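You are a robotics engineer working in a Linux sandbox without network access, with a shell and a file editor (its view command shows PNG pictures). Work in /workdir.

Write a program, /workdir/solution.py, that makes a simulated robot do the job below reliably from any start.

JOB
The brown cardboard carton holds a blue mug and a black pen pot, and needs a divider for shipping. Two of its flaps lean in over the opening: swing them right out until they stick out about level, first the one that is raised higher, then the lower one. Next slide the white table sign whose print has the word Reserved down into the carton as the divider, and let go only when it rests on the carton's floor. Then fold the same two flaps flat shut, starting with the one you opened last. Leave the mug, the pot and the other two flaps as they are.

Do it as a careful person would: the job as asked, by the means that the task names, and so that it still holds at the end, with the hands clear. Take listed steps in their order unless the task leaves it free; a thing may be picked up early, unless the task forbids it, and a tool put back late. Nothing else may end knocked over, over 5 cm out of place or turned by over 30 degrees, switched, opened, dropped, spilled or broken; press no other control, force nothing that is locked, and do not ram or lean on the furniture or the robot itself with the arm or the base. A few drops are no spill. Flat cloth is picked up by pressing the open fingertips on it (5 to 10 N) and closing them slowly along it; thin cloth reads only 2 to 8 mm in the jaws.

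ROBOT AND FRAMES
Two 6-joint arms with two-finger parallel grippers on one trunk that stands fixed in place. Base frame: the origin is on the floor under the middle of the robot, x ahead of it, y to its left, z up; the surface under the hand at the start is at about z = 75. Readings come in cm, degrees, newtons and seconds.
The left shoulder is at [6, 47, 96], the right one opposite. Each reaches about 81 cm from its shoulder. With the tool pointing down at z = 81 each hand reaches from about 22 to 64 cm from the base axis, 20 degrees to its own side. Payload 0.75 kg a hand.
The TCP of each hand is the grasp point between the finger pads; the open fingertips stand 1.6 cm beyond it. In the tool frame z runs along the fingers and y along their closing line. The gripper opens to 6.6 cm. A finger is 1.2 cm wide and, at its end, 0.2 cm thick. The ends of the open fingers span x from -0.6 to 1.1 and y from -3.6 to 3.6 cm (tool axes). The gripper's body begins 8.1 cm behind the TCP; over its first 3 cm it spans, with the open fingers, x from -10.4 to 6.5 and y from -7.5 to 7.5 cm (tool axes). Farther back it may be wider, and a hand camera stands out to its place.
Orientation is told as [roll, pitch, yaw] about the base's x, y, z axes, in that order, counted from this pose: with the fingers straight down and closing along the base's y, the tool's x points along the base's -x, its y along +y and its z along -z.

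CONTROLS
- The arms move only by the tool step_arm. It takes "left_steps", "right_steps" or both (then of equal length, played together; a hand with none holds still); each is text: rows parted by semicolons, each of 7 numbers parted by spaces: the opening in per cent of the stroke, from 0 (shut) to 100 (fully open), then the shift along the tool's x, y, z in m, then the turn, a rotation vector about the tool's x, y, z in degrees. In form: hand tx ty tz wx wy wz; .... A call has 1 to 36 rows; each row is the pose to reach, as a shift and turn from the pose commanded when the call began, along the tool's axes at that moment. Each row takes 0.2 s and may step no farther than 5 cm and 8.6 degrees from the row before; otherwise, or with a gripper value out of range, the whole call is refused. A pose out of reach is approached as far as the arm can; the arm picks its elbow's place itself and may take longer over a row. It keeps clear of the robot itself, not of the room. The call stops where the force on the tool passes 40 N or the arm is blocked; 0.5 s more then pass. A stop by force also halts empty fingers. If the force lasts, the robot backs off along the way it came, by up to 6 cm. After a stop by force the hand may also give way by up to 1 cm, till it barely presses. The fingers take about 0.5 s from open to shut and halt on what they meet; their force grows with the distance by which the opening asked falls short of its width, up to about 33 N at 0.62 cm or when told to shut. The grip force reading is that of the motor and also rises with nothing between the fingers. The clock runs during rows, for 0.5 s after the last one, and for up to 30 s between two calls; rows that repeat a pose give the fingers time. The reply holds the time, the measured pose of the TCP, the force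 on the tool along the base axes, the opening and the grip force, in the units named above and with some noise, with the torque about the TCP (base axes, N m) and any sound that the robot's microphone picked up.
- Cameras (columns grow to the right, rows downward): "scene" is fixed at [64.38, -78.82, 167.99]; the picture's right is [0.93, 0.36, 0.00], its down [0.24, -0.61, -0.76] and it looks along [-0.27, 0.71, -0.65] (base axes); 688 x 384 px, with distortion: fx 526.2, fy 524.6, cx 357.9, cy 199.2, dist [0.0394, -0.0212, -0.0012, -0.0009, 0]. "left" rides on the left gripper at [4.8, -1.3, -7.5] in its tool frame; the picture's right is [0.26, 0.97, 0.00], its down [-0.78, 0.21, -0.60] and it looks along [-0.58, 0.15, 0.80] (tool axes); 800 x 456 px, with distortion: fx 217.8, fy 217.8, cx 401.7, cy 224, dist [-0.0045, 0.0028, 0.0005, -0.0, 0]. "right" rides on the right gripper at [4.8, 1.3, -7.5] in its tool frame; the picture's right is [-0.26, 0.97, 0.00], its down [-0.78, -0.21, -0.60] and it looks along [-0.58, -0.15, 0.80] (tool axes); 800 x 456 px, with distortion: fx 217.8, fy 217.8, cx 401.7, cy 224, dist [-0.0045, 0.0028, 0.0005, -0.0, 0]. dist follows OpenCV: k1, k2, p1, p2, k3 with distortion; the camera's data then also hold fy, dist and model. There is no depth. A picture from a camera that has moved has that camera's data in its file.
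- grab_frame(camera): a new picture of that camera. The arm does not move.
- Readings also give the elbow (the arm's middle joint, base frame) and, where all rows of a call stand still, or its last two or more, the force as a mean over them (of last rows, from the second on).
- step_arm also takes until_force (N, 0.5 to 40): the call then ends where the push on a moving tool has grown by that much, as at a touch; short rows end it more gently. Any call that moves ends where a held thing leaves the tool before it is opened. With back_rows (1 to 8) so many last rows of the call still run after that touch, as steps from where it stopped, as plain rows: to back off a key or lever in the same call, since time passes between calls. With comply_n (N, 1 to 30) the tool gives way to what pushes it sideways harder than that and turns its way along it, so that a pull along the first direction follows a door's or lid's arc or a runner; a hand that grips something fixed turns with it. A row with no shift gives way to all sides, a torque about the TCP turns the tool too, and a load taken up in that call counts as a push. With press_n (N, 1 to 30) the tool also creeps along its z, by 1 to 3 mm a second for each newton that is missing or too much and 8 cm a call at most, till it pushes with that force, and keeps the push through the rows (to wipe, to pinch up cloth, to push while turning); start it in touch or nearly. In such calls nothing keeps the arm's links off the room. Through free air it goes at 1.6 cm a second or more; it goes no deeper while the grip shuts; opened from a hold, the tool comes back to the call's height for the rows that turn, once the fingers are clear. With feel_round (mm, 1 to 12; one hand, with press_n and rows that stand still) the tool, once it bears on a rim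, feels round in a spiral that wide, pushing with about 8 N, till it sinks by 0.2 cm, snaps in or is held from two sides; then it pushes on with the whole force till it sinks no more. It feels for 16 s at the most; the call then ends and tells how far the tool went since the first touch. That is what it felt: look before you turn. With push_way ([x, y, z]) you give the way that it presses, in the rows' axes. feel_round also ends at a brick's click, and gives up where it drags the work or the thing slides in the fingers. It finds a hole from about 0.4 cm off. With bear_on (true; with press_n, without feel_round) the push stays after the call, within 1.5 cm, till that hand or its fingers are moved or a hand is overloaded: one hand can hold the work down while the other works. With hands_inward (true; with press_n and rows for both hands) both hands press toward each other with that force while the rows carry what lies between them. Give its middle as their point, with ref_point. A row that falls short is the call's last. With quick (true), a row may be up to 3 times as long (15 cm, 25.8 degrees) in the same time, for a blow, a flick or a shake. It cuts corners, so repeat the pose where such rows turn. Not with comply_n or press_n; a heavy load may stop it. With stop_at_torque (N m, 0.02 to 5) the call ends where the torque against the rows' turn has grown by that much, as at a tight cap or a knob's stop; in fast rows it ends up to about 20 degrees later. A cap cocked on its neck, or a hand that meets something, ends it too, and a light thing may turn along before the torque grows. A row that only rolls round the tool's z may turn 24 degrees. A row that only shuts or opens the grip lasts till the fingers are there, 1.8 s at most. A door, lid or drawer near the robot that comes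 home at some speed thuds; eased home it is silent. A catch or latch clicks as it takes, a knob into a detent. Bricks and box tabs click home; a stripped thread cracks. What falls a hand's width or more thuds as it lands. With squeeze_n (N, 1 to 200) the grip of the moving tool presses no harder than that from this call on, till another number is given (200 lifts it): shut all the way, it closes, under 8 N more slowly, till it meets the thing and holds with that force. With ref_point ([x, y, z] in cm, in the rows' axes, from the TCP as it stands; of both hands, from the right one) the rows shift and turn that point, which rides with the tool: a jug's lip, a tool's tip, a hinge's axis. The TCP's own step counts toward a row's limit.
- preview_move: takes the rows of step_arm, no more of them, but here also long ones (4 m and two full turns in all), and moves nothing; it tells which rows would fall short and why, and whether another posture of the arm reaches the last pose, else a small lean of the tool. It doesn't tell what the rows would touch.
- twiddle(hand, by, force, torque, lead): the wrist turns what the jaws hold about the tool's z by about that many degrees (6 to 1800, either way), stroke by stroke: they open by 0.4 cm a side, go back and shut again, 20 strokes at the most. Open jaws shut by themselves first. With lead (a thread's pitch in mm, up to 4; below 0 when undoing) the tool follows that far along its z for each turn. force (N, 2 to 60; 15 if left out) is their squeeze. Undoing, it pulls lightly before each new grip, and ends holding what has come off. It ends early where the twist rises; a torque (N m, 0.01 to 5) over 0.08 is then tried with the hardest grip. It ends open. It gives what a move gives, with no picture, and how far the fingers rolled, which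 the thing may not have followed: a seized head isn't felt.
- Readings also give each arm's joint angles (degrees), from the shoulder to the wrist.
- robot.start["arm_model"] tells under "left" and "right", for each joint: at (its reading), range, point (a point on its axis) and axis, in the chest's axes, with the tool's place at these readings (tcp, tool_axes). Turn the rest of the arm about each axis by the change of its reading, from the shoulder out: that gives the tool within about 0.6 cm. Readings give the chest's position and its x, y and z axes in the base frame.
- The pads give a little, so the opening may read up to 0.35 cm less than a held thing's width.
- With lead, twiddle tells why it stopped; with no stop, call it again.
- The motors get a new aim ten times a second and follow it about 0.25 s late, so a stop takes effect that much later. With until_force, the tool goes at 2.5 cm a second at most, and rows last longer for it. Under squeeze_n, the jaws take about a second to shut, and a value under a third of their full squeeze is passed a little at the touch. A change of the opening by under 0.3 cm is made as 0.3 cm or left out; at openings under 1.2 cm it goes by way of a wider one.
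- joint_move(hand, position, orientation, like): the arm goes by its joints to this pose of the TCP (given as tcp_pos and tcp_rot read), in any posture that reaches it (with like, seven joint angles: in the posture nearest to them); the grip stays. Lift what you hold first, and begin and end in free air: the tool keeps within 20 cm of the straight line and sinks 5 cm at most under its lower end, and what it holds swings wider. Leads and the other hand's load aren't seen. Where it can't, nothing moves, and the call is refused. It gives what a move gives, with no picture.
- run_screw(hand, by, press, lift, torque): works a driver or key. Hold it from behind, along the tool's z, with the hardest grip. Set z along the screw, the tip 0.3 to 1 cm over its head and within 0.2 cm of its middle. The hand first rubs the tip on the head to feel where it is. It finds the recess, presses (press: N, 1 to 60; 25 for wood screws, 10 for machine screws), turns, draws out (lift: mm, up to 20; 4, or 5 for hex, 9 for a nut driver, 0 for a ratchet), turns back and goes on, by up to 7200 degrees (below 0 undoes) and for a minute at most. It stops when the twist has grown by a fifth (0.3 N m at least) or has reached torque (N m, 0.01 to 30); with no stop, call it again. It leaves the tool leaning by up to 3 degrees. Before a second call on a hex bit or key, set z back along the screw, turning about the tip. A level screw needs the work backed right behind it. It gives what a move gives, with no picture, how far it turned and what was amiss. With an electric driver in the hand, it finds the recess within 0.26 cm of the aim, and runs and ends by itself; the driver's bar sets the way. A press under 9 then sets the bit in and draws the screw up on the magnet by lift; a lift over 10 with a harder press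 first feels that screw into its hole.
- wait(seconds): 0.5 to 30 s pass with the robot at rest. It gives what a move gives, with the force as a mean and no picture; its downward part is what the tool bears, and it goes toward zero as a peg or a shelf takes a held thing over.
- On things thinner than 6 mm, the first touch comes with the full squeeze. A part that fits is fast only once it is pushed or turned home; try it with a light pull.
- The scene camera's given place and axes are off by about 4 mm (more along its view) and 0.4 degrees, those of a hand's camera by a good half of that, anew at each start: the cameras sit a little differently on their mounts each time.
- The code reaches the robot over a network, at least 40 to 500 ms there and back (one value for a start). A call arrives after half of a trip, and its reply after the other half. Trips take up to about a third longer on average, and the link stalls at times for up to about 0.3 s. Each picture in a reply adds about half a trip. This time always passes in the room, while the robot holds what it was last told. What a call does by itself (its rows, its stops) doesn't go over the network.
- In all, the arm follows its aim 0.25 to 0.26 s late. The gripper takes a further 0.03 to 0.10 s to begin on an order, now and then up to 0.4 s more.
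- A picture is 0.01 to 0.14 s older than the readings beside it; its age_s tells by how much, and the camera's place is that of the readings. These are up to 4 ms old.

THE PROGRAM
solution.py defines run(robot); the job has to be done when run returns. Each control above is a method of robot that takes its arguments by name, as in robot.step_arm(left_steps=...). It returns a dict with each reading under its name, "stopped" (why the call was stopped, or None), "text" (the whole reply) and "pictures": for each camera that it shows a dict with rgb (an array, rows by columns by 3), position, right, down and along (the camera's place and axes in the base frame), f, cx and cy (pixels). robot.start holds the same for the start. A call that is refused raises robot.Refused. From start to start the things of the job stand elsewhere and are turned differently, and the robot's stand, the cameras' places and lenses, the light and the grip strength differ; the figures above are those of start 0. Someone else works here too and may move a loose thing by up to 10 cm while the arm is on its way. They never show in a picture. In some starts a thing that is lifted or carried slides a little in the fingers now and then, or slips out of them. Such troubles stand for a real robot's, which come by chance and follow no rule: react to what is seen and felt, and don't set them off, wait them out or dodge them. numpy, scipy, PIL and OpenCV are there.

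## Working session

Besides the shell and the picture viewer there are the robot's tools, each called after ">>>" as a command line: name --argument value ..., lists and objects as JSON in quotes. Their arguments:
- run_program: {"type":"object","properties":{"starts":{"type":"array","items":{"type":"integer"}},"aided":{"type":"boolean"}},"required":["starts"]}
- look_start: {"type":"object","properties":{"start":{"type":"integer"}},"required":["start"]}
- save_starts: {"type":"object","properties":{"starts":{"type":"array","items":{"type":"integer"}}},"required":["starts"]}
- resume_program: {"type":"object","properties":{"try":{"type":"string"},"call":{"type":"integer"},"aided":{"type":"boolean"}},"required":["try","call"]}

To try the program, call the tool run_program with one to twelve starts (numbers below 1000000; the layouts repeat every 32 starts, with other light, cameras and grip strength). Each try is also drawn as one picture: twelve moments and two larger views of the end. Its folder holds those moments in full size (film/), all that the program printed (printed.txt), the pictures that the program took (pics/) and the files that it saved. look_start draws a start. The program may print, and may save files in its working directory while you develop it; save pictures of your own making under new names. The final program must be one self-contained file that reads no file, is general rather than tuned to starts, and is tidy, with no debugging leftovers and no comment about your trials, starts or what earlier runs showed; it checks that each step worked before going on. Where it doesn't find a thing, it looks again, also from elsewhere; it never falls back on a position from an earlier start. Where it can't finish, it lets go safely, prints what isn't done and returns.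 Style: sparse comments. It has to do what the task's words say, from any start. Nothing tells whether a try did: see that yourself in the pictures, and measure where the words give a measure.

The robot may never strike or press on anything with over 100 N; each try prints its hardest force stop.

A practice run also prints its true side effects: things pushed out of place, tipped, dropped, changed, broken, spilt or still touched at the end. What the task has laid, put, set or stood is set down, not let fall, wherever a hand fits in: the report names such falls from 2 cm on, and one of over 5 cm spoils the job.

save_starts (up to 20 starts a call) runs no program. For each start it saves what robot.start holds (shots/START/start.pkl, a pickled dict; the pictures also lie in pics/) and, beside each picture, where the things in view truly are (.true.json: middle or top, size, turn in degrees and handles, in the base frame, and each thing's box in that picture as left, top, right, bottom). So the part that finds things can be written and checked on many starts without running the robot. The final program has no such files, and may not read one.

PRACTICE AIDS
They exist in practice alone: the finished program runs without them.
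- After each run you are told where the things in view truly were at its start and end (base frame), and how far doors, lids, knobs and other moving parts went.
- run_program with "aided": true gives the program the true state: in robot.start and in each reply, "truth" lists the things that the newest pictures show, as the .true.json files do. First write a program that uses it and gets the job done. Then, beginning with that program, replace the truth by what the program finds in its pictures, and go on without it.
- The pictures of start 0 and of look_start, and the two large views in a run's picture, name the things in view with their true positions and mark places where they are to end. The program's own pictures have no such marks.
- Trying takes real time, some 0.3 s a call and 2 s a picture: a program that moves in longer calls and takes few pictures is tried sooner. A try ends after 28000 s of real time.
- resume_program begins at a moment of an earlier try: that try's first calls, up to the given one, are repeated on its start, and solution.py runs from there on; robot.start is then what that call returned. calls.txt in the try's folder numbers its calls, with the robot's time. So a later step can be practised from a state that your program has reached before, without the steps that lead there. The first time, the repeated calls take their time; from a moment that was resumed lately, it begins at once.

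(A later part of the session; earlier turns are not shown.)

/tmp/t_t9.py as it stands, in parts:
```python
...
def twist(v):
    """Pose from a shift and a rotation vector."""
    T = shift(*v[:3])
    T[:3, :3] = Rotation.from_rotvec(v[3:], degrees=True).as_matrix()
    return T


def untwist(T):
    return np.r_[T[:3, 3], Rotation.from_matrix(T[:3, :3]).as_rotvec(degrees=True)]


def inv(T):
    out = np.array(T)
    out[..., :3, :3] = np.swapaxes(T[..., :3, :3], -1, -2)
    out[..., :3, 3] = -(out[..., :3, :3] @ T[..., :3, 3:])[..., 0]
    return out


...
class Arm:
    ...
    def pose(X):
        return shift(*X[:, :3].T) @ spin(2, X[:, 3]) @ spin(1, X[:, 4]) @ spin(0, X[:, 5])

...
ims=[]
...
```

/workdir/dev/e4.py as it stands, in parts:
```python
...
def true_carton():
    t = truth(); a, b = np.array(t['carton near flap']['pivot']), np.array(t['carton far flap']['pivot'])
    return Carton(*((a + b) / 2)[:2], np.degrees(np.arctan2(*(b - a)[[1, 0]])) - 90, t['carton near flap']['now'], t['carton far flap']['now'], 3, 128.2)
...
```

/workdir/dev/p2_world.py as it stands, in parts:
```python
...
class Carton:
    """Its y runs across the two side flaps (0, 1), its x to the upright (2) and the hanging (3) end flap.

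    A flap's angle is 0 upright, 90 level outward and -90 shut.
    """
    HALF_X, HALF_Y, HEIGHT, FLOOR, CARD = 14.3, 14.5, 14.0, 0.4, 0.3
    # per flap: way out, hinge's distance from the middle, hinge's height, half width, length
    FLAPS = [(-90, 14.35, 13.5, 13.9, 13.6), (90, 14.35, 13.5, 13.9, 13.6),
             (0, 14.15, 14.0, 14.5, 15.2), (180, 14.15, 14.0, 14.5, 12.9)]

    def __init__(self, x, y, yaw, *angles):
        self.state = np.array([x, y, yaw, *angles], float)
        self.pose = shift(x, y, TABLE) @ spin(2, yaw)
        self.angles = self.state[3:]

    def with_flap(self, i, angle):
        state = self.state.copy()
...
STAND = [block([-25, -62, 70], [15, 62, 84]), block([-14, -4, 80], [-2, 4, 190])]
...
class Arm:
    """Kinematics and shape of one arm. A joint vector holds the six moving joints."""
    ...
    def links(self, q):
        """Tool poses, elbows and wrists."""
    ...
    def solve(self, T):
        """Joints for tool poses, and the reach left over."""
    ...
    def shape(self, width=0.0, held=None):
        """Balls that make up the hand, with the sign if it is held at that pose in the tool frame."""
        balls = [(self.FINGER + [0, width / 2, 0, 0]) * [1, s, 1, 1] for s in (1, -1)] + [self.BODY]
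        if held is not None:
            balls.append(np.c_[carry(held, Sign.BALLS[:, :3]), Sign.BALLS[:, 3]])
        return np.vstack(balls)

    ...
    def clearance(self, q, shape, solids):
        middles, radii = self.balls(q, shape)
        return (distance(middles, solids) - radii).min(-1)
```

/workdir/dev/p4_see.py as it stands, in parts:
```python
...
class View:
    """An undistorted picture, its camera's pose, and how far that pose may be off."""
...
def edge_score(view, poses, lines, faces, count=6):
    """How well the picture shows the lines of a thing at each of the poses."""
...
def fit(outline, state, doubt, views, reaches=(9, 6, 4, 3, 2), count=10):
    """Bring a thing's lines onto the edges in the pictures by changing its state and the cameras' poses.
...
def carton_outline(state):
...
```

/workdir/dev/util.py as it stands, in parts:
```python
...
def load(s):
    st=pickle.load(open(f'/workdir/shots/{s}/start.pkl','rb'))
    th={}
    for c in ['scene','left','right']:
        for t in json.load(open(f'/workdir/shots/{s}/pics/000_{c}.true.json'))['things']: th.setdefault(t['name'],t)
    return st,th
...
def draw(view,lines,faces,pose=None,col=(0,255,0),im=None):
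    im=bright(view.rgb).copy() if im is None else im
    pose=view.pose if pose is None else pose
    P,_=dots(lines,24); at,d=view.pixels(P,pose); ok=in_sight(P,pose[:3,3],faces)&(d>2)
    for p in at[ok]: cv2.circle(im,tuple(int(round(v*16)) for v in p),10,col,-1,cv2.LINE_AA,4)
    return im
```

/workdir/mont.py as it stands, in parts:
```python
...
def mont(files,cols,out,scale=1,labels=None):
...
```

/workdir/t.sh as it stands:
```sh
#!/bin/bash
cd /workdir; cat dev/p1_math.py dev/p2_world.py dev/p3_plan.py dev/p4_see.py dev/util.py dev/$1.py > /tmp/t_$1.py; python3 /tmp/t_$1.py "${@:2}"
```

```bash
cd /workdir; grep -h NOTE runs/008_start*/printed.txt | cut -c1-200; cat > dev/t10.py <<'E'
np.set_printoptions(linewidth=200,precision=1,suppress=True)
OUT=[];ims=[]
for s in (1,7,13):
    st,th=load(s); tc=true_carton(th); state=np.r_[tc,-35.1,-60.2,3,128.2]
    L,P=pickle.load(open(f'runs/008_start{s}/log.pkl','rb'))
    lines,_,faces=carton_outline(state)
    for p in P:
        if p['cam']=='scene': continue
        v=View(p['r']['pictures'][p['cam']],(0.8,4))
        given=v.pose.copy()
        R=np.array([twist(np.r_[0,0,0,a,b,c]) for a in np.arange(-9,9.1,1.5) for b in np.arange(-9,9.1,1.5) for c in np.arange(-8,8.1,2)])
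        sc=edge_score(v,v.pose@inv(v.pose@R),lines,faces,10)
        v.pose=v.pose@R[sc.argmax()]
        v.doubt=np.repeat([1.5,3],3)
        x,sd,cams,sh=fit(carton_outline,state,np.full(7,1e-3),[v],count=14)
        tool=cams[0]@inv(given)@p['pose']
        d=tool[:3,3]-p['pose'][:3,3]; w=Rotation.from_matrix(tool[:3,:3]@p['pose'][:3,:3].T).as_rotvec(degrees=True)
        wl=untwist(inv(p['pose'])@tool)
        print(s,p['cam'][0],p['tag'][0],p['q'],'world',d,w,'tool',wl,'%.2f'%(sh[0,0]/sh[0,1]),int(sh[0,1]))
        OUT.append(dict(s=s,side=p['cam'],q=p['q'],pose=p['pose'],tool=tool,share=sh[0],last=p['last'],goal=p['goal'],F=p['F']))
        if len(OUT)%15==1: ims.append(draw(v,lines,faces,cams[0],im=draw(v,lines,faces,given,(0,0,255))))
pickle.dump(OUT,open('dev/handerr.pkl','wb'))
mont(ims[:12],3,'pics/o.png',0.8)
E
./t.sh t10 > /tmp/o.txt; head -60 /tmp/o.txt
```

```text
NOTE nudge None ["right hand out of reach, approached as far as the arm can: row 2 (row 2: the arm would meet the robot's body; short by 1.3 cm and 3.0 degrees)"]
NOTE look None ["right hand out of reach, approached as far as the arm can: row 1 (row 1: the arm can't take that pose from this posture; short by 1.4 cm and 6.0 degrees)"]
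NOTE nudge None ["right hand out of reach, approached as far as the arm can: row 1 (row 1: the arm can't take that pose from this posture; short by 2.7 cm and 3.0 degrees)"]
NOTE  stopped in row 2 (right hand): the force on the tool passed its limit at 40 N (the readings are from after the stop); the commanded pose is now the measured one ['right hand out of reach, approa
1 l l [ 51.6  22.8  50.5  10.5  72.3 -66.8] world [-0.3 -0.1  0.6] [-6.   4.2  3.3] tool [-0.5  0.  -0.5 -1.1 -4.9 -6.2] 0.81 94
1 l n [ 51.5  18.2  56.5  10.4  65.4 -67. ] world [-0.3 -0.   0.6] [-6.4  4.6  3.1] tool [-0.4  0.1 -0.5 -1.3 -4.8 -6.8] 0.87 90
1 l l [ 55.4 -19.4  89.6   1.5  76.4 -91.6] world [-0.6 -0.3  0.7] [-6.   4.2  2.7] tool [-0.7  0.3 -0.6 -2.8 -4.2 -5.9] 0.86 105
1 l l [  21.6  -14.6   98.    30.9   75.9 -120.9] world [-0.1 -0.2  1. ] [-6.   1.7  5.1] tool [-0.5  0.6 -0.7 -5.2 -1.9 -5.9] 0.86 112
1 l l [  19.8  -15.1  120.3   43.3   58.3 -154.1] world [0.1 0.4 1.2] [-4.9  1.3  7.2] tool [ 0.1  0.5 -1.1 -5.3  2.1 -6.7] 0.92 107
1 l n [  12.9  -14.9  120.3   43.4   65.  -154.8] world [0.4 0.1 1.1] [-4.7  1.3  7.1] tool [ 0.2  0.8 -0.8 -5.4  1.5 -6.6] 0.86 106
1 l l [   9.3  -24.4  102.1   36.1   78.1 -155.7] world [0.1 0.5 1.3] [-6.5  0.9  4.6] tool [ 0.4  0.5 -1.2 -5.4  1.5 -5.7] 0.86 102
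1 l l [  21.7  -19.7  116.1   60.4   31.  -145.4] world [-0.2  1.7  1.2] [-6.9  2.4  5.7] tool [ 0.8  0.8 -1.8 -4.3  2.3 -7.8] 0.88 127
1 l l [  54.2   10.6   95.1    2.5   23.2 -127.8] world [-0.2 -0.4  0.7] [-6.8  3.6  5.7] tool [ 0.1  0.8 -0.3 -2.8  2.2 -8.8] 0.79 133
1 l n [  54.3   10.9   93.9    8.9   30.1 -120.4] world [-0.2 -0.   0.9] [-6.1  4.1  6. ] tool [ 0.1  0.7 -0.7 -3.2  0.7 -9. ] 0.86 90
1 l l [  63.7   10.6   95.4  -27.8   26.8 -134.3] world [-0.4 -0.4  0.7] [-6.1  5.2  4.1] tool [ 0.4  0.6 -0.4 -2.   0.7 -8.8] 0.78 133
1 l l [  77.3   39.4   53.7  -51.    52.6 -107.2] world [-0.5  0.  -0.1] [-5.2  5.7  1.8] tool [-0.3  0.2 -0.4 -2.1 -2.5 -7.2] 0.81 136
1 l l [ 60.  -28.1  78.7 -28.3  77.2 -31. ] world [-0.9 -0.6  1.1] [-5.7  3.5 -0.5] tool [-1.1  0.  -1.   2.6 -3.  -5.4] 0.82 94
1 l n [ 59.8 -29.4  79.2 -21.   70.8 -23.9] world [-0.9  0.4  0.5] [-6.5  3.9 -0.9] tool [-0.2 -0.2 -1.   2.7 -3.5 -6.3] 0.82 61
1 l l [ 53.6 -16.1  83.2  12.9  74.8 -28.2] world [-1.1 -0.2  1.2] [-5.5  4.8  3.1] tool [-0.9 -1.  -1.   2.  -4.3 -6.3] 0.89 115
1 l l [ 45.3  21.1  68.9   6.9  47.1 -25.5] world [-0.6  0.3  0.8] [-7.3  2.2  4.1] tool [-0.1 -0.3 -1.   0.4 -4.8 -7.3] 0.84 120
1 l l [ 85.   21.9  67.7 -45.8  66.  -12.8] world [-0.9 -0.1 -0.4] [-4.6  5.9  2. ] tool [-0.4 -0.9 -0.4  3.6 -2.2 -6.5] 0.89 62
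1 l n [ 78.2  24.3  68.  -46.1  59.1 -12.7] world [-1.1  0.4 -0.2] [-5.   5.3  2.1] tool [-0.  -0.9 -0.8  2.9 -2.  -6.7] 0.85 66
1 l l [56.3 17.1 75.8 -4.3 51.2 55.3] world [-0.7  0.1 -0.1] [-7.9  2.2  3.3] tool [ 0.6  0.  -0.2  5.8 -0.5 -6.6] 0.81 92
1 l l [ 34.6 -16.7  96.   29.   68.5  51.8] world [-0.4 -0.1  1.2] [-6.9  3.2  3.9] tool [ 0.5 -0.7 -0.9  5.8  1.4 -6.1] 0.84 116
1 l l [ 51.4  10.6 104.8  67.8  29.4  70.8] world [ 0.8 -0.4  1.3] [-2.4  4.6  8.2] tool [ 1.  -1.3 -0.3  4.7 -0.1 -8.4] 0.77 122
1 l n [ 44.7  10.5 111.9  61.2  35.8  70.8] world [ 0.7 -0.1  1. ] [-2.7  3.1  8.4] tool [ 0.5 -1.  -0.6  4.7  1.  -8. ] 0.96 103
1 l l [ 39.6 -31.1 142.8  40.9  37.3  45. ] world [-0.5  0.1  0.1] [-6.4  1.5  6.8] tool [ 0.4  0.2 -0.3  6.2 -0.7 -7.1] 0.88 77
1 l l [ 33.3 -25.8 135.7  30.3  33.6   2.3] world [-0.4  0.2  0.5] [-6.6  1.5  6.4] tool [ 0.1 -0.2 -0.7  2.9 -3.9 -8. ] 0.92 90
1 l l [ 77.8 -51.3 133.5 -51.5  45.9 -13.7] world [-1.2 -0.1  0.4] [-4.6  6.5  0.1] tool [-0.8 -0.2 -0.9  2.7 -1.7 -7.3] 0.90 78
1 l n [ 70.5 -58.5 140.5 -51.3  45.3 -14.1] world [-1.6  0.  -0.1] [-5.7  5.4  0.4] tool [-0.6 -0.8 -1.2  2.  -1.7 -7.5] 0.91 93
1 l l [  54.5  -35.4  143.6  -51.    23.7 -105.9] world [-1.  -0.1  0.6] [-6.8  4.7  3.2] tool [-0.1  0.6 -1.  -1.6 -0.6 -8.7] 0.94 114
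1 l l [42.3  6.7 71.1 29.8 85.3 92.4] world [-0.5 -0.5  1.6] [-5.   3.7  4.8] tool [ 1.4 -0.3 -1.   3.3  4.7 -5.3] 0.77 139
1 l l [ 52.1   3.2  90.2  21.2  50.9 118. ] world [-0.1 -0.3  1.5] [-5.5  4.4  5.4] tool [ 1.2 -0.4 -1.   1.5  4.2 -7.7] 0.85 120
1 l n [ 58.8   8.1  90.3  22.1  43.8 110.6] world [-0.4 -0.7  0.9] [-5.7  3.4  5.8] tool [ 1.2 -0.2 -0.2  3.6  3.7 -7.1] 0.73 138
1 r l [ -7.4 -39.1  98.3  25.7  93.1 -55.3] world [-0.3 -0.1  1. ] [ 1.7 -1.5  0.5] tool [-0.4 -0.1 -1.   0.1 -2.3 -0.1] 0.83 78
1 r n [ -8.1 -40.3  98.4  19.5  93.3 -55.9] world [-0.2 -0.1  1. ] [ 1.5 -1.4  0.7] tool [-0.4 -0.1 -1.   0.  -2.2 -0.3] 0.79 85
1 r l [ -1.2 -30.4 130.8  41.3  59.5 -47.8] world [-0.1 -0.4  0.7] [ 1.6 -1.  -1.8] tool [-0.2 -0.  -0.7  0.3 -2.1  1.4] 0.82 66
1 r l [-38.  -27.8 111.1  46.2 106.5 -13.6] world [-0.2 -0.7  1.2] [ 1.6 -2.5 -0.9] tool [-0.2  0.3 -1.3 -2.1 -2.1 -0.6] 0.83 83
1 r l [ -1.5 -11.7  57.3  48.  113.9 -17.3] world [ 0.2 -0.4  0.9] [ 2.2 -0.5  1. ] tool [-0.5 -0.1 -0.9 -1.8 -1.6 -0.7] 0.83 92
1 r n [ -1.4  -4.5  56.1  47.8 107.8 -24.6] world [ 0.4 -0.7  0.7] [ 2.7 -0.4  0.8] tool [-0.4 -0.4 -0.9 -2.  -2.1 -0.4] 0.89 76
1 r l [ 62.  -45.9 128.7 -19.2  41.6  45. ] world [-0.9 -0.3  0.3] [1.2 1.2 0.8] tool [ 0.3  0.4 -0.9 -1.5  0.5  1. ] 0.85 109
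1 r l [ 54.5 -52.1 141.  -25.1  55.9  85.3] world [-0.5  0.4  1.1] [1.1 2.7 0.7] tool [ 0.1  0.7 -1.   0.1  2.9  0.8] 0.79 92
1 r l [ 26.4 -43.3 117.4   2.8  84.8  66.5] world [-0.6  0.4  0.9] [2.3 0.1 0.6] tool [ 0.6  0.3 -0.9 -1.7  1.7  0.2] 0.80 112
1 r n [ 26.4 -42.1 117.4   2.5  85.   66.4] world [-0.5  0.5  0.9] [2.4 0.3 0.4] tool [ 0.6  0.4 -0.9 -1.6  1.7  0.3] 0.78 112
1 r l [ 24.5 -14.5  78.2   6.2  81.2  92.2] world [-0.   0.3  0.8] [2.3 0.1 0.8] tool [ 0.4  0.5 -0.6 -0.8  2.3  0.5] 0.84 125
1 r l [23.8 11.  55.1 11.4 89.2 90.2] world [0.1 0.3 0.9] [2.3 0.2 1. ] tool [ 0.4  0.5 -0.6 -0.7  2.4 -0.2] 0.83 134
1 r l [-27.7 -40.8  91.   52.   85.6  64.7] world [ 0.2 -0.4  1.7] [ 1.8 -1.9  0.7] tool [-0.   1.6 -0.8 -2.2  1.6  0.2] 0.88 104
1 r n [-34.1 -48.2  97.9  51.4  92.1  71.6] world [ 0.5 -0.5  1.8] [ 1.5 -2.2  1. ] tool [ 0.1  1.8 -0.7 -2.   2.  -0.3] 0.89 105
1 r l [-71.7 -37.5 130.7  58.2 107.9  72. ] world [-0.1 -1.   1.4] [ 0.2 -3.1 -1.8] tool [ 0.8  0.7 -1.3 -2.6  2.3 -0.7] 0.78 79
1 r l [-47.7  -8.8 106.7  43.5  87.4 119.2] world [ 0.4 -1.   1.3] [ 0.9 -2.3 -1.5] tool [ 1.   0.4 -1.3 -0.   2.9  0.4] 0.75 73
1 r l [-63.8 -28.  107.8  36.8 107.5 153.2] world [ 0.1 -1.   1.3] [ 0.1 -3.2 -0.8] tool [ 0.9  0.  -1.4  1.5  2.8 -0.6] 0.74 68
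1 r n [-56.9 -22.  107.8  43.2 107.9 153.4] world [ 0.3 -0.9  1.3] [ 0.4 -2.9 -1.3] tool [ 0.8 -0.3 -1.4  1.3  2.8 -0.5] 0.75 71
1 r l [-24.6   3.6  54.9  22.1 109.  151.7] world [ 0.5 -0.3  1.4] [ 1.6 -1.8  0.7] tool [ 0.9  0.2 -1.2  1.4  2.  -0.6] 0.90 126
1 r l [  8.5 -43.8 116.7  39.   78.3 110.4] world [ 0.4 -0.1  1.4] [ 2.6 -0.3 -0.1] tool [ 0.9  0.7 -0.9 -0.2  2.5  0.7] 0.78 119
1 r l [ 12.8 -55.1 147.7  59.8  39.4 133.4] world [ 0.3 -0.7  1.2] [ 1.6  0.  -1.5] tool [ 1.2  0.3 -0.8 -0.6  1.5  1.5] 0.74 102
1 r n [  6.  -49.3 154.6  60.1  46.1 133.7] world [ 0.4 -0.1  1.9] [ 0.1  0.3 -2.2] tool [ 1.6 -0.6 -0.9 -1.4  0.9  1.5] 0.86 56
1 r l [ 69.6  -8.  106.8 -55.2  68.3 151.1] world [-0.8 -0.2 -0.2] [1.4 2.4 0.8] tool [ 0.1 -0.6 -0.5  1.7  2.3  0.7] 0.79 117
1 r l [ 38.5 -57.2 151.1 -26.1  22.4 -35.1] world [-0.2  0.1  0.3] [1.8 0.8 0.7] tool [-0.3 -0.1 -0.2 -0.5 -1.4  1.5] 0.86 48
1 r l [  38.9  -76.5  147.    -8.7   30.8 -111.8] world [-0.4 -0.3  0.9] [1.3 0.3 0.6] tool [ 0.4 -0.7 -0.7  0.8 -0.5  1.1] 0.85 76
1 r n [  38.4  -70.9  153.4   13.2   31.1 -126.2] world [-0.3 -0.5  0.9] [ 1.8  0.5 -0.5] tool [ 0.4 -0.5 -0.8  0.9  0.2  1.7] 0.89 44
1 r l [  22.1  -54.7  158.2   -6.1   31.6 -136.5] world [-0.2  0.3  1.1] [ 0.7 -0.4 -1. ] tool [ 0.4 -0.7 -0.8  0.1  0.7  1.1] 0.82 59
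1 r l [  25.6  -68.   161.9  -11.6   24.3 -139.6] world [-0.5  0.1  0.9] [ 1.4 -0.  -0.7] tool [ 0.4 -0.6 -0.8  0.2  0.5  1.5] 0.72 68
1 r l [  76.9   14.6   90.5  -41.4   61.6 -139.4] world [-0.6 -0.2  0. ] [ 0.9  1.8 -0.1] tool [-0.4 -0.2 -0.4  1.8 -0.6  0.9] 0.77 97
1 r n [  76.7   22.    90.2  -41.3   61.8 -139.7] world [-0.3  0.5 -0. ] [ 0.5  2.5 -1.4] tool [ 0.3 -0.5 -0.2  1.7 -1.8  1.6] 0.84 64
```

View /workdir/pics/o.png

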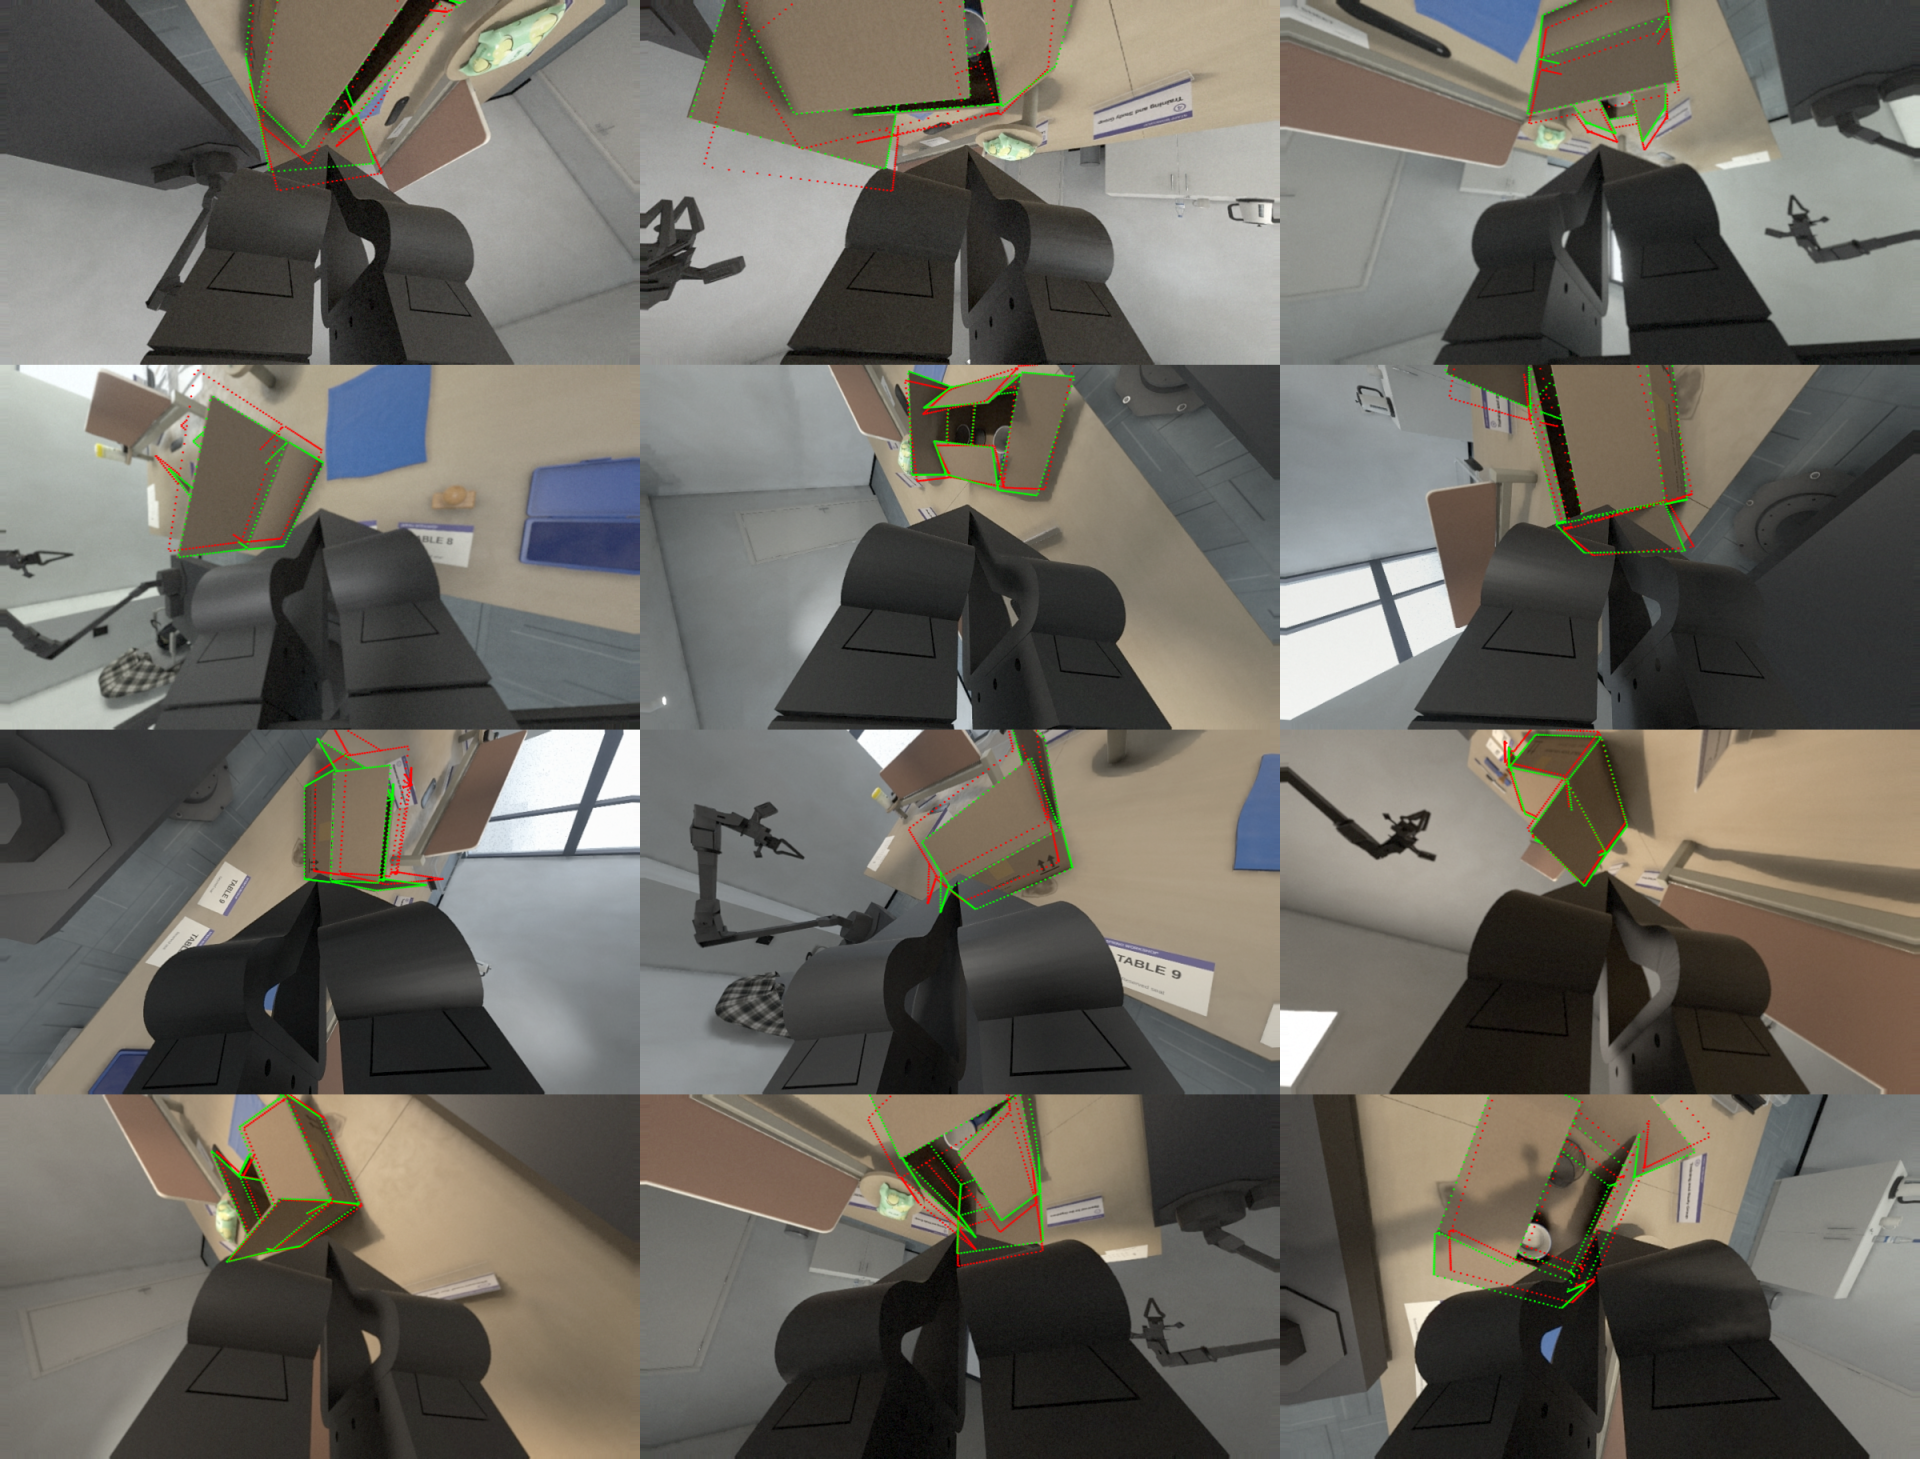

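```bash
cd /workdir; cat > dev/t11.py <<'E'
from scipy.optimize import least_squares
np.set_printoptions(linewidth=200,precision=2,suppress=True)
OUT=pickle.load(open('dev/handerr.pkl','rb'))
for s in (1,7,13):
  st,_=load(s)
  for side in ('left','right'):
    D=[o for o in OUT if o['s']==s and o['side']==side and o['share'][0]>40 and o['share'][0]/o['share'][1]>0.72]
    arm=Arm(st,side); q=np.array([arm.solve(o['pose'])[0] for o in D]); T=np.array([o['tool'] for o in D]); R=arm.tool(q)
    def err(P): 
        return np.array([np.r_[t[:3,3]-p[:3,3],Rotation.from_matrix(t[:3,:3]@p[:3,:3].T).as_rotvec(degrees=True)] for p,t in zip(P,T)])
    def rms(e): return '%.2f cm %.2f deg'%(np.sqrt((e[:,:3]**2).sum(1).mean()),np.sqrt((e[:,3:]**2).sum(1).mean()))
    print(s,side,len(D),'raw',rms(err(R)),'mean',err(R).mean(0))
    def mB(x): return arm.tool(q+x[:6])@twist(x[6:12])
    def mJ(x): return arm.tool(q+x[:6])
    def mK(x):
        P=arm.tool(q+x[:6]); P[:,:3,3]=R[:,:3,3]+x[6:9]; return P
    def mG(x):
        P=arm.tool(q+x[:6]); P[:,:3,3]+=x[6:9]; return P
    for name,m,n in (('joints',mJ,6),('joints+tool',mB,12),('rot+shift',mK,9),('joints+shift',mG,9)):
        r=least_squares(lambda x:np.r_[(err(m(x))/[.4,.4,.4,.7,.7,.7]).ravel(),x/5],np.zeros(n),loss='soft_l1')
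        print('    ',name,rms(err(m(r.x))),r.x)
E
./t.sh t11
```

```text
1 left 30 raw 1.21 cm 8.53 deg mean [-0.43 -0.02  0.73 -5.75  3.63  4.1 ]
     joints 0.82 cm 1.05 deg [-0.89 -1.79  1.76  4.57 -2.87  3.87]
     joints+tool 0.74 cm 1.03 deg [-0.74 -1.42  1.63  4.52 -3.13  1.99  0.21  0.07 -0.31  0.32  0.28 -1.99]
     rot+shift 0.87 cm 0.87 deg [-1.82 -0.07 -0.07  5.07 -2.72  3.01 -0.44 -0.05  0.77]
     joints+shift 0.64 cm 0.91 deg [-1.52  0.03 -0.34  4.71 -2.58  3.42 -1.17  0.42 -0.07]
1 right 29 raw 1.27 cm 2.56 deg mean [-0.09 -0.22  0.97  1.45 -0.43 -0.11]
     joints 0.81 cm 1.01 deg [-1.02  0.3  -0.9   2.5  -0.32 -0.61]
     joints+tool 0.47 cm 0.69 deg [-0.76  0.67 -0.31  2.43 -1.07 -0.37  0.22 -0.03 -0.96 -0.11  0.17 -0.37]
     rot+shift 0.79 cm 0.69 deg [-0.68  0.35  0.35  2.47 -1.45 -0.81 -0.08 -0.21  1.01]
     joints+shift 0.47 cm 0.69 deg [-0.73  0.73 -0.06  2.46 -1.39 -0.83 -0.56 -0.4   0.89]
7 left 30 raw 0.52 cm 5.83 deg mean [ 0.02  0.37 -0.11 -3.15  2.78  3.42]
     joints 0.40 cm 0.62 deg [-0.32 -0.23  0.29  0.14  0.16  5.55]
     joints+tool 0.40 cm 0.49 deg [-0.28 -0.2   0.29  0.14  0.13  2.78 -0.02 -0.05 -0.04 -0.07 -0.36 -2.78]
     rot+shift 0.34 cm 0.57 deg [-0.03 -0.02 -0.02  0.1   0.21  5.75  0.03  0.38 -0.12]
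     joints+shift 0.33 cm 0.57 deg [ 0.01 -0.02 -0.08  0.09  0.25  5.78  0.08  0.37 -0.14]
7 right 30 raw 1.26 cm 4.34 deg mean [ 0.09 -0.03  0.29  2.68  1.6  -0.58]
     joints 0.85 cm 0.99 deg [-1.45  0.53 -1.19  4.25  1.51 -0.45]
     joints+tool 0.83 cm 0.96 deg [-1.49  0.34 -1.1   4.27  1.54 -0.24  0.05 -0.08  0.16 -0.02 -0.18 -0.24]
     rot+shift 1.23 cm 0.95 deg [-1.24 -0.55 -0.55  4.15  1.78 -0.22  0.15 -0.03  0.39]
     joints+shift 0.82 cm 0.95 deg [-1.24  0.62 -1.7   4.21  1.74 -0.24  0.07 -0.19 -0.4 ]
13 left 26 raw 0.61 cm 1.81 deg mean [ 0.19 -0.1  -0.02  1.28 -0.2  -0.39]
     joints 0.63 cm 0.88 deg [ 0.09  0.96 -1.11 -0.75  1.2  -0.42]
     joints+tool 0.60 cm 0.85 deg [ 0.05  1.   -1.07 -0.72  1.13 -0.24 -0.18  0.08 -0.1   0.13  0.13  0.24]
     rot+shift 0.57 cm 0.85 deg [-0.11  0.12  0.12 -0.77  1.02 -0.62  0.19 -0.11  0.05]
     joints+shift 0.60 cm 0.85 deg [-0.1   0.76 -0.4  -0.69  0.88 -0.66 -0.01 -0.22  0.45]
13 right 25 raw 1.08 cm 4.14 deg mean [-0.3  -0.12  0.5   0.89 -2.91  1.07]
     joints 0.96 cm 1.25 deg [-0.24 -1.45  1.16  1.6  -2.91 -2.49]
     joints+tool 0.74 cm 1.30 deg [-0.13 -1.2   1.21  1.66 -3.13 -1.27 -0.31 -0.27 -0.5   0.02 -0.17 -1.27]
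     rot+shift 0.90 cm 1.19 deg [ 0.05 -0.29 -0.29  1.61 -2.79 -2.24 -0.28 -0.09  0.46]
     joints+shift 0.72 cm 1.24 deg [-0.06 -0.04 -0.21  1.59 -2.98 -2.39 -0.82 -0.49 -0.25]
```

```bash
cd /workdir; cat > dev/t12.py <<'E'
np.set_printoptions(linewidth=200,precision=2,suppress=True)
OUT=pickle.load(open('dev/handerr.pkl','rb')); k=0
base=[list(f) for f in Carton.FLAPS]
def outline(x):
    Carton.HALF_X,Carton.HALF_Y=14.3+x[0],14.5+x[1]
    Carton.FLAPS=[(b[0],*(np.array(b[1:])+x[2+4*i:6+4*i])) for i,b in enumerate(base)]
    return carton_outline(state+np.r_[0,0,0,x[18:22]])
for s in (1,7,13):
    st,th=load(s); tc=true_carton(th); state=np.r_[tc,-35.1,-60.2,3,128.2]
    L,P=pickle.load(open(f'runs/008_start{s}/log.pkl','rb'))
    D=[o for o in OUT if o['s']==s]; V=[]
    for p,o in zip([p for p in P if p['cam']!='scene'],D):
        if o['share'][0]<50 or o['share'][0]/o['share'][1]<0.72: continue
        v=View(p['r']['pictures'][p['cam']],(0.6,1)); v.pose=o['tool']@inv(o['pose'])@v.pose; V.append(v)
    x,sd,cams,sh=fit(outline,np.zeros(22),np.r_[[0.3]*18,[1]*4],V,reaches=(4,3,2,2),count=14)
    print(s,len(V),x[:2],x[18:],sh.sum(0)); print(x[2:18].reshape(4,4)+np.array(base)[:,1:]); 
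    d=np.array([untwist(inv(v.pose)@c) for v,c in zip(V,cams)]); print('cam shift',d.mean(0))
st,th=load(1)
for n in th:
    if 'carton' in n: print(th[n])
E
./t.sh t12
```

```text
1 55 [-0.04 -0.03] [ 0.04 -1.3  -0.46 -0.63] [4817.53 5514.95]
[[14.44 13.4  13.84 13.75]
 [14.47 13.51 14.14 13.61]
 [14.24 13.51 14.52 15.66]
 [13.88 14.15 14.51 12.96]]
cam shift [-0.03  0.03  0.01  0.04  0.01  0.05]
7 56 [-0.01 -0.06] [-0.31 -0.94 -0.41 -0.33] [5509.29 6171.26]
[[14.5  13.41 13.85 13.85]
 [14.36 13.63 13.98 13.66]
 [14.22 14.11 14.5  15.01]
 [14.14 14.07 14.5  12.84]]
cam shift [ 0.    0.02  0.02  0.03 -0.02  0.02]
13 51 [-0.05  0.03] [-0.37  0.08  0.09 -0.32] [4976.48 5835.  ]
[[14.36 13.31 13.77 13.59]
 [14.55 13.46 13.93 13.86]
 [14.17 14.25 14.55 14.99]
 [14.03 14.17 14.56 12.93]]
cam shift [-0.01 -0.    0.    0.01  0.02 -0.05]
{'name': 'carton near flap', 'centre': [40.9, -12.2, 94.0], 'moves': 'turns', 'axis': [-0.51, -0.86, 0.0], 'pivot': [37.5, -10.2, 88.5], 'now': -35.1, 'shut_open': [-90.0, 104.0], 'box': [287, 138, 403, 192]}
{'name': 'carton far flap', 'centre': [57.0, -21.8, 91.9], 'moves': 'turns', 'axis': [0.51, 0.86, 0.0], 'pivot': [62.1, -24.8, 88.5], 'now': -60.2, 'shut_open': [-90.0, 72.0], 'box': [315, 178, 452, 295]}
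{'name': 'carton wall flap', 'centre': [42.3, -30.0, 96.6], 'moves': 'turns', 'axis': [0.86, -0.51, 0.0], 'pivot': [42.5, -29.6, 89.0], 'now': 3.0, 'shut_open': [-90.0, 3.0], 'box': [265, 156, 340, 297]}
{'name': 'open carton', 'centre': [49.8, -17.5, 82.0], 'size': [28.7, 29.0, 14.0], 'yaw': -121.0, 'tilt': 0, 'foot_top_z': [75.0, 89.0], 'box': [278, 149, 455, 320]}
{'name': 'carton room flap', 'centre': [59.6, -1.0, 85.0], 'moves': 'turns', 'axis': [-0.86, 0.51, 0.0], 'pivot': [57.1, -5.4, 89.0], 'now': 128.2, 'shut_open': [-90.0, 128.0], 'box': [384, 147, 482, 233]}
```

```bash
cd /workdir; sed -i 's/FLAPS = \[(-90, 14.35, 13.5, 13.9, 13.6), (90, 14.35, 13.5, 13.9, 13.6),/FLAPS = [(-90, 14.4, 13.5, 13.9, 13.7), (90, 14.4, 13.5, 13.9, 13.7),/; s/(0, 14.15, 14.0, 14.5, 15.2), (180, 14.15, 14.0, 14.5, 12.9)\]/(0, 14.2, 14.0, 14.5, 15.2), (180, 14.1, 14.0, 14.5, 12.9)]/' dev/p2_world.py; cat > dev/t13.py <<'E'
np.set_printoptions(linewidth=200,precision=2,suppress=True)
for run,s in (('008',1),('008',7),('007',1)):
    st,th=load(s)
    L,P=pickle.load(open(f'runs/{run}_start{s}/log.pkl','rb'))
    for side in ('left','right'):
        arm=Arm(st,side); E=[];D=[];R=[]
        for l in L:
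            if l['side']!=side: continue
            rows=np.vstack([l['before'],l['rows']]); d=np.diff(rows,axis=0); d=d[np.abs(d).max(1)>1e-6]
            if not len(d): continue
            held=len(d)<len(l['rows'])
            if run=='008' and not held: continue
            # distance travelled since the last reversal
            tr=np.zeros(6)
            for x in d: tr=np.clip(tr+x,-1.5,1.5)
            T,e,w=arm.links(rows[-1]); E.append(l['q']-rows[-1]); D.append(tr/1.5); R.append(np.linalg.norm((w-arm.shoulder)[:2]))
            if run=='007' and side=='right' and len(E)<30: print(l['tag'],len(l['rows']),E[-1],d[-1],'%.0f'%R[-1])
        E,D,R=map(np.array,(E,D,R)); print(run,s,side,len(E))
        for j in range(6):
            A=np.c_[np.ones(len(E)),D[:,j],(R-40)/20]; c=np.linalg.lstsq(A,E[:,j],rcond=None)[0]
            print('   j',j,c,'res %.2f'%(E[:,j]-A@c).std())
E
./t.sh t13
```

```text
008 1 left 37
   j 0 [-0.05 -0.12  0.1 ] res 0.16
   j 1 [ 1.13 -0.98  0.69] res 0.29
   j 2 [ 0.47 -0.38  0.02] res 0.21
   j 3 [-0.03 -0.16 -0.14] res 0.32
   j 4 [ 0.06 -0.15  0.03] res 0.22
   j 5 [-0.1  -0.15  0.1 ] res 0.30
008 1 right 38
   j 0 [-0.42 -0.2  -0.7 ] res 1.10
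   j 1 [ 0.97 -0.66  0.62] res 0.16
   j 2 [ 0.32 -0.39 -0.1 ] res 0.21
   j 3 [ 0.75 -0.33  1.26] res 2.20
   j 4 [-0.1  -0.29 -0.07] res 0.26
   j 5 [-0.65 -0.65 -1.1 ] res 2.07
008 7 left 38
   j 0 [ 0.07 -0.01  0.04] res 0.47
   j 1 [ 1.06 -0.68  0.62] res 0.26
   j 2 [ 0.19 -0.41 -0.19] res 0.28
   j 3 [-0.16 -0.07 -0.16] res 0.88
   j 4 [ 0.18 -0.1  -0.09] res 0.34
   j 5 [ 0.1  -0.48  0.16] res 0.80
008 7 right 38
   j 0 [ 0.06 -0.03  0.06] res 0.48
   j 1 [ 1.13 -0.66  0.68] res 0.27
   j 2 [ 0.35 -0.4  -0.07] res 0.20
   j 3 [-0.18 -0.21 -0.15] res 0.67
   j 4 [-0.05 -0.27 -0.01] res 0.28
   j 5 [ 0.01 -0.07  0.09] res 0.74
007 1 left 16
   j 0 [-0.26 -0.18  0.45] res 0.74
   j 1 [ 0.92 -1.14  0.7 ] res 0.46
   j 2 [ 0.38 -0.49 -0.  ] res 0.18
   j 3 [-0.03 -0.25 -0.34] res 0.51
   j 4 [-0.04 -0.28 -0.09] res 0.19
   j 5 [-0.47  0.1   0.46] res 0.53
 2 [ 0.02 -0.54  0.54 -0.14 -0.16  0.03] [-0.01  0.35 -3.32 -0.03  2.95 -0.02] 36
 10 [-0.7  0.5 -0.1  1.1  0.2 -0.5] [-7.27 -3.68  1.02 -1.   -0.46 -6.39] 15
 20 [-0.1   0.43 -0.29 -0.51 -0.26  0.02] [1.6  1.21 2.24 1.87 2.26 1.19] 55
stroke 5 [-0.24  2.96 -0.4  -0.34  0.19 -0.05] [ 1.65 -0.67  0.36  0.02 -0.59  0.04] 53
stroke 4 [-0.32  2.67 -0.02  0.22  0.3   0.06] [ 1.61  0.02  0.27 -0.37 -0.78 -0.25] 53
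stroke 4 [-0.1   1.45 -0.12  0.04  0.49  0.27] [ 1.37  0.43  0.42 -0.66 -1.   -0.23] 53
stroke 4 [-0.18  0.47 -0.42  0.1   0.48  0.12] [ 0.95  0.81  0.32 -0.91 -0.97 -0.03] 54
stroke 4 [-0.17  0.41 -0.25  0.02  0.4  -0.36] [ 0.44  1.13 -0.05 -1.15 -0.59  0.34] 55
off 1 [-0.17  1.62  0.75 -0.07 -0.21 -0.54] [ 0.2  -1.1  -2.2   0.09  2.91  1.58] 55
 21 [ 0.4  1.  -0.3  0.2  0.6  0.1] [-6.39 -3.86  1.25 -2.15 -2.28 -7.42] 15
 21 [ 0.17  0.18  0.52  0.94  0.19 -0.7 ] [-2.22  3.79 -1.8  -3.81  0.06  1.73] 51
stroke 6 [ 0.28  2.89  0.54  0.13  0.33 -0.34] [-1.3  -1.   -0.33  1.3  -0.4   0.21] 51
stroke 4 [ 0.27  2.73  0.86 -0.01  0.25 -0.39] [-1.94 -0.29 -1.08  2.09 -0.66  0.54] 51
stroke 4 [ 0.24  1.94  0.93 -0.17  0.19 -0.06] [-1.87  0.42 -1.21  2.25 -0.88  0.54] 51
stroke 4 [ 0.14  0.27  0.76 -0.03  0.22 -0.43] [-1.7   0.73 -0.77  2.47 -1.32  0.53] 52
stroke 4 [ 0.78 -0.17  0.45  0.    0.47 -0.19] [-1.43  0.71  0.17  2.75 -1.98  0.21] 53
off 1 [ 0.19  1.89  0.36 -0.14 -0.38  0.03] [ 0.59 -1.97 -0.51  0.55  2.45 -0.82] 53
 21 [ 0.5  1.2 -0.3 -0.3 -0.2  0.3] [-4.53 -4.43  2.36 -0.22  1.57 -2.18] 15
 36 [-0.09 -0.68  0.87 -0.19  0.    0.3 ] [ 1.83  3.59 -1.69  2.16  0.   -3.72] 13
 14 [ 0.88 -0.05  0.48  0.66  0.72  0.11] [-1.86  2.52 -2.24 -1.76 -2.52  1.66] 46
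 5 [ 0.9  -0.03 -0.31  0.57  0.6   0.4 ] [-0.    0.34  2.15 -0.   -2.49  0.  ] 47
 24 [ 0.16 -0.11  0.81 -0.21 -0.26 -0.03] [-0.32  2.31 -0.18  0.32 -1.31  0.08] 51
down 1 [ 0.16  0.12  0.26 -0.21 -0.14 -0.02] [ 0.    0.77  0.65  0.   -1.41 -0.01] 51
down 1 [ 0.16  0.11  0.29 -0.22 -0.06 -0.  ] [-0.    0.81  0.57  0.01 -1.38 -0.01] 51
down 1 [ 0.16  0.19  0.03 -0.22  0.02  0.  ] [ 0.    0.42  0.26  0.   -0.68 -0.01] 51
down 1 [ 0.16  0.26  0.09 -0.22 -0.    0.01] [-0.    0.43  0.24  0.   -0.67 -0.01] 51
down 1 [ 0.16  0.22  0.27 -0.22 -0.04  0.02] [-0.    0.44  0.22  0.   -0.67 -0.01] 51
down 1 [ 0.16  0.26  0.06 -0.23  0.02  0.02] [ 0.    0.45  0.21  0.   -0.66 -0.01] 51
down 1 [ 0.16  0.1   0.17 -0.23 -0.03  0.03] [ 0.    0.46  0.19  0.   -0.65 -0.01] 51
007 1 right 47
   j 0 [ 0.07 -0.27  0.05] res 0.25
   j 1 [ 0.84 -1.33  0.9 ] res 0.57
   j 2 [ 0.29 -0.45 -0.02] res 0.26
   j 3 [-0.01 -0.18 -0.13] res 0.28
   j 4 [ 0.03 -0.31 -0.14] res 0.21
   j 5 [-0.05 -0.18 -0.01] res 0.23
```

```bash
cd /workdir; cat > dev/t14.py <<'E'
np.set_printoptions(linewidth=200,precision=1,suppress=True)
st,th=load(13); arm=Arm(st,'right'); print(arm.lo,arm.hi)
L,P=pickle.load(open(f'runs/008_start13/log.pkl','rb'))
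for l in L[-12:]:
    T,e,w=arm.links(l['rows'][-1])
    print(l['tag'],l['before'],l['rows'][-1],l['q'],T[:3,3],T[:3,2],w,'reach' in l['text'],arm.clearance(l['rows'][-1],arm.shape(),STAND))
print(L[-1]['text'])
E
./t.sh t14
```

```text
[-167.   -96.    23.2 -167.    10.  -167. ] [167.  62. 170. 167. 120. 167.]
nudge [ 66.2  -4.4 109.3 -52.2  72.4 154.6] [ 62.7  -0.9 112.8 -55.7  75.9 151.1] [ 62.8  -0.6 112.6 -55.2  75.4 151. ] [ 35.7 -24.3 102.9] [ 0.7 -0.3 -0.6] [ 21.3 -17.4 114.9] False 20.850575637817382
look [ 62.7  -0.9 112.8 -55.7  75.9 151.1] [ 37.5 -58.2 151.3 -24.   21.5 -37.5] [ 38.5 -57.5 151.2 -26.   22.3 -35.4] [ 28.3 -33.6 107.5] [ 0.8  0.4 -0.4] [ 12.  -42.4 115.2] False 18.899696350097656
look [ 37.5 -58.2 151.3 -24.   21.5 -37.5] [  63.3  -45.8  136.2  -43.1   44.9 -117.9] [  63.2  -45.8  136.9  -42.8   44.8 -117.9] [ 26.6 -27.5 110.5] [ 0.7  0.4 -0.5] [ 11.7 -35.7 121. ] False 21.04247283935547
look [  63.3  -45.8  136.2  -43.1   44.9 -117.9] [  24.1  -68.4  162.    -7.9   23.5 -143.4] [  25.5  -68.2  161.8  -10.9   24.4 -140.4] [ 26.6 -39.  101.7] [ 0.8  0.3 -0.5] [  9.9 -45.3 110.7] False 12.551821899414062
nudge [  24.1  -68.4  162.    -7.9   23.5 -143.4] [  27.6  -64.9  165.5   -4.4   27.  -146.9] [  28.3  -66.   165.3   -5.3   27.5 -145.8] [ 24.6 -38.   96.4] [ 0.7  0.3 -0.6] [ 10.3 -44.8 108.6] False 9.790354919433593
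nudge [  27.6  -64.9  165.5   -4.4   27.  -146.9] [  31.1  -61.4  169.    -0.9   23.5 -143.4] [  31.3  -63.6  167.3   -5.8   26.  -140.5] [ 23.3 -36.7  93.4] [ 0.6  0.4 -0.7] [ 10.4 -44.4 106.5] True 8.036227416992187
look [  31.1  -61.4  169.    -0.9   23.5 -143.4] [  21.4  -54.   158.2   -5.5   31.1 -137.6] [  21.9  -55.7  157.4   -8.7   32.6 -136.1] [ 27.2 -39.8  97. ] [ 0.7  0.2 -0.7] [ 13.7 -44.  111.1] False 12.461672973632812
look [  21.4  -54.   158.2   -5.5   31.1 -137.6] [  31.6  -77.   146.1    5.6   31.  -125.4] [  44.6  -76.8  145.6  -18.    32.8 -105.7] [ 22.3 -35.8 115.8] [ 0.8  0.6 -0.2] [  6.1 -46.9 119.3] False 14.742607116699219
look [  31.6  -77.   146.1    5.6   31.  -125.4] [  76.9   14.3   89.9  -41.5   62.  -139.7] [  44.9  -76.9  145.3  -17.9   32.7 -106.1] [ 28.3  -2.8 101.1] [ 0.6  0.2 -0.8] [ 15.6  -5.8 116.3] True 13.731006622314453
nudge [  76.9   14.3   89.9  -41.5   62.  -139.7] [  73.4   17.8   93.4  -38.    58.5 -143.2] [  45.6  -76.8  145.2  -19.1   32.5 -104.8] [29.7 -4.3 95.6] [ 0.6  0.1 -0.8] [ 18.2  -6.  111.9] True 14.361428451538085
nudge [  73.4   17.8   93.4  -38.    58.5 -143.2] [  76.9   21.3   89.9  -41.5   62.  -139.7] [113.4 -70.4 138.8 -74.8  86.2 -57.3] [28.3 -2.5 95.2] [ 0.6  0.1 -0.8] [ 16.   -3.7 111. ] False 13.327731323242187
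 [  76.9   21.3   89.9  -41.5   62.  -139.7] [-10. -35. 100.   0. 110. -10.] [157.3 -71.9 141.  -87.9 117.4 -44.9] [ 22.3 -49.9 116.8] [ 0.1 -0.  -1. ] [ 20.6 -49.6 136.7] True 22.437828063964844
t: 213.2
left_tcp_pos: [22.34, 49.98, 116.55]
left_tcp_rot: [0.8, -4.5, -0.1]
left_contact_force: [0.7, -0.2, 1.2]
left_ft_torque: [-0.04, 0.09, 0.01]
left_width: 0.0
left_gripper_force: 18.1
left_joint angles: [-10.4, -34.9, 0.0, 100.4, 0.0, 110.0, -10.5]
left_elbow: [-6.11, 44.79, 124.0]
right_tcp_pos: [19.28, -33.34, 117.82]
right_tcp_rot: [-77.4, 26.3, 137.8]
right_contact_force: [-0.4, 2.3, 0.4]
right_ft_torque: [0.07, -0.02, 0.52]
right_width: 0.0
right_gripper_force: 0.0
right_joint angles: [157.3, -71.9, 0.0, 141.0, -87.9, 117.4, -44.9]
right_elbow: [30.6, -57.3, 110.99]
right hand out of reach, approached as far as the arm can: row 1 (row 1: joint 5 at its end (1 is at the shoulder); short by 0.4 cm and 1.0 degrees)
right joints allow a turn about the tool's z of: [220.0, -130.0]
chest position: [-0.01, -0.01, 96.0]
chest axes: [[1.0, 0.0, 0.0], [0.0, 1.0, 0.0], [0.0, 0.0, 1.0]]
stops so far: 1, the hardest at 40 N
stopped in row 2 (right hand): the force on the tool passed its limit at 40 N (the readings are from after the stop); the commanded pose is now the measured one
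```

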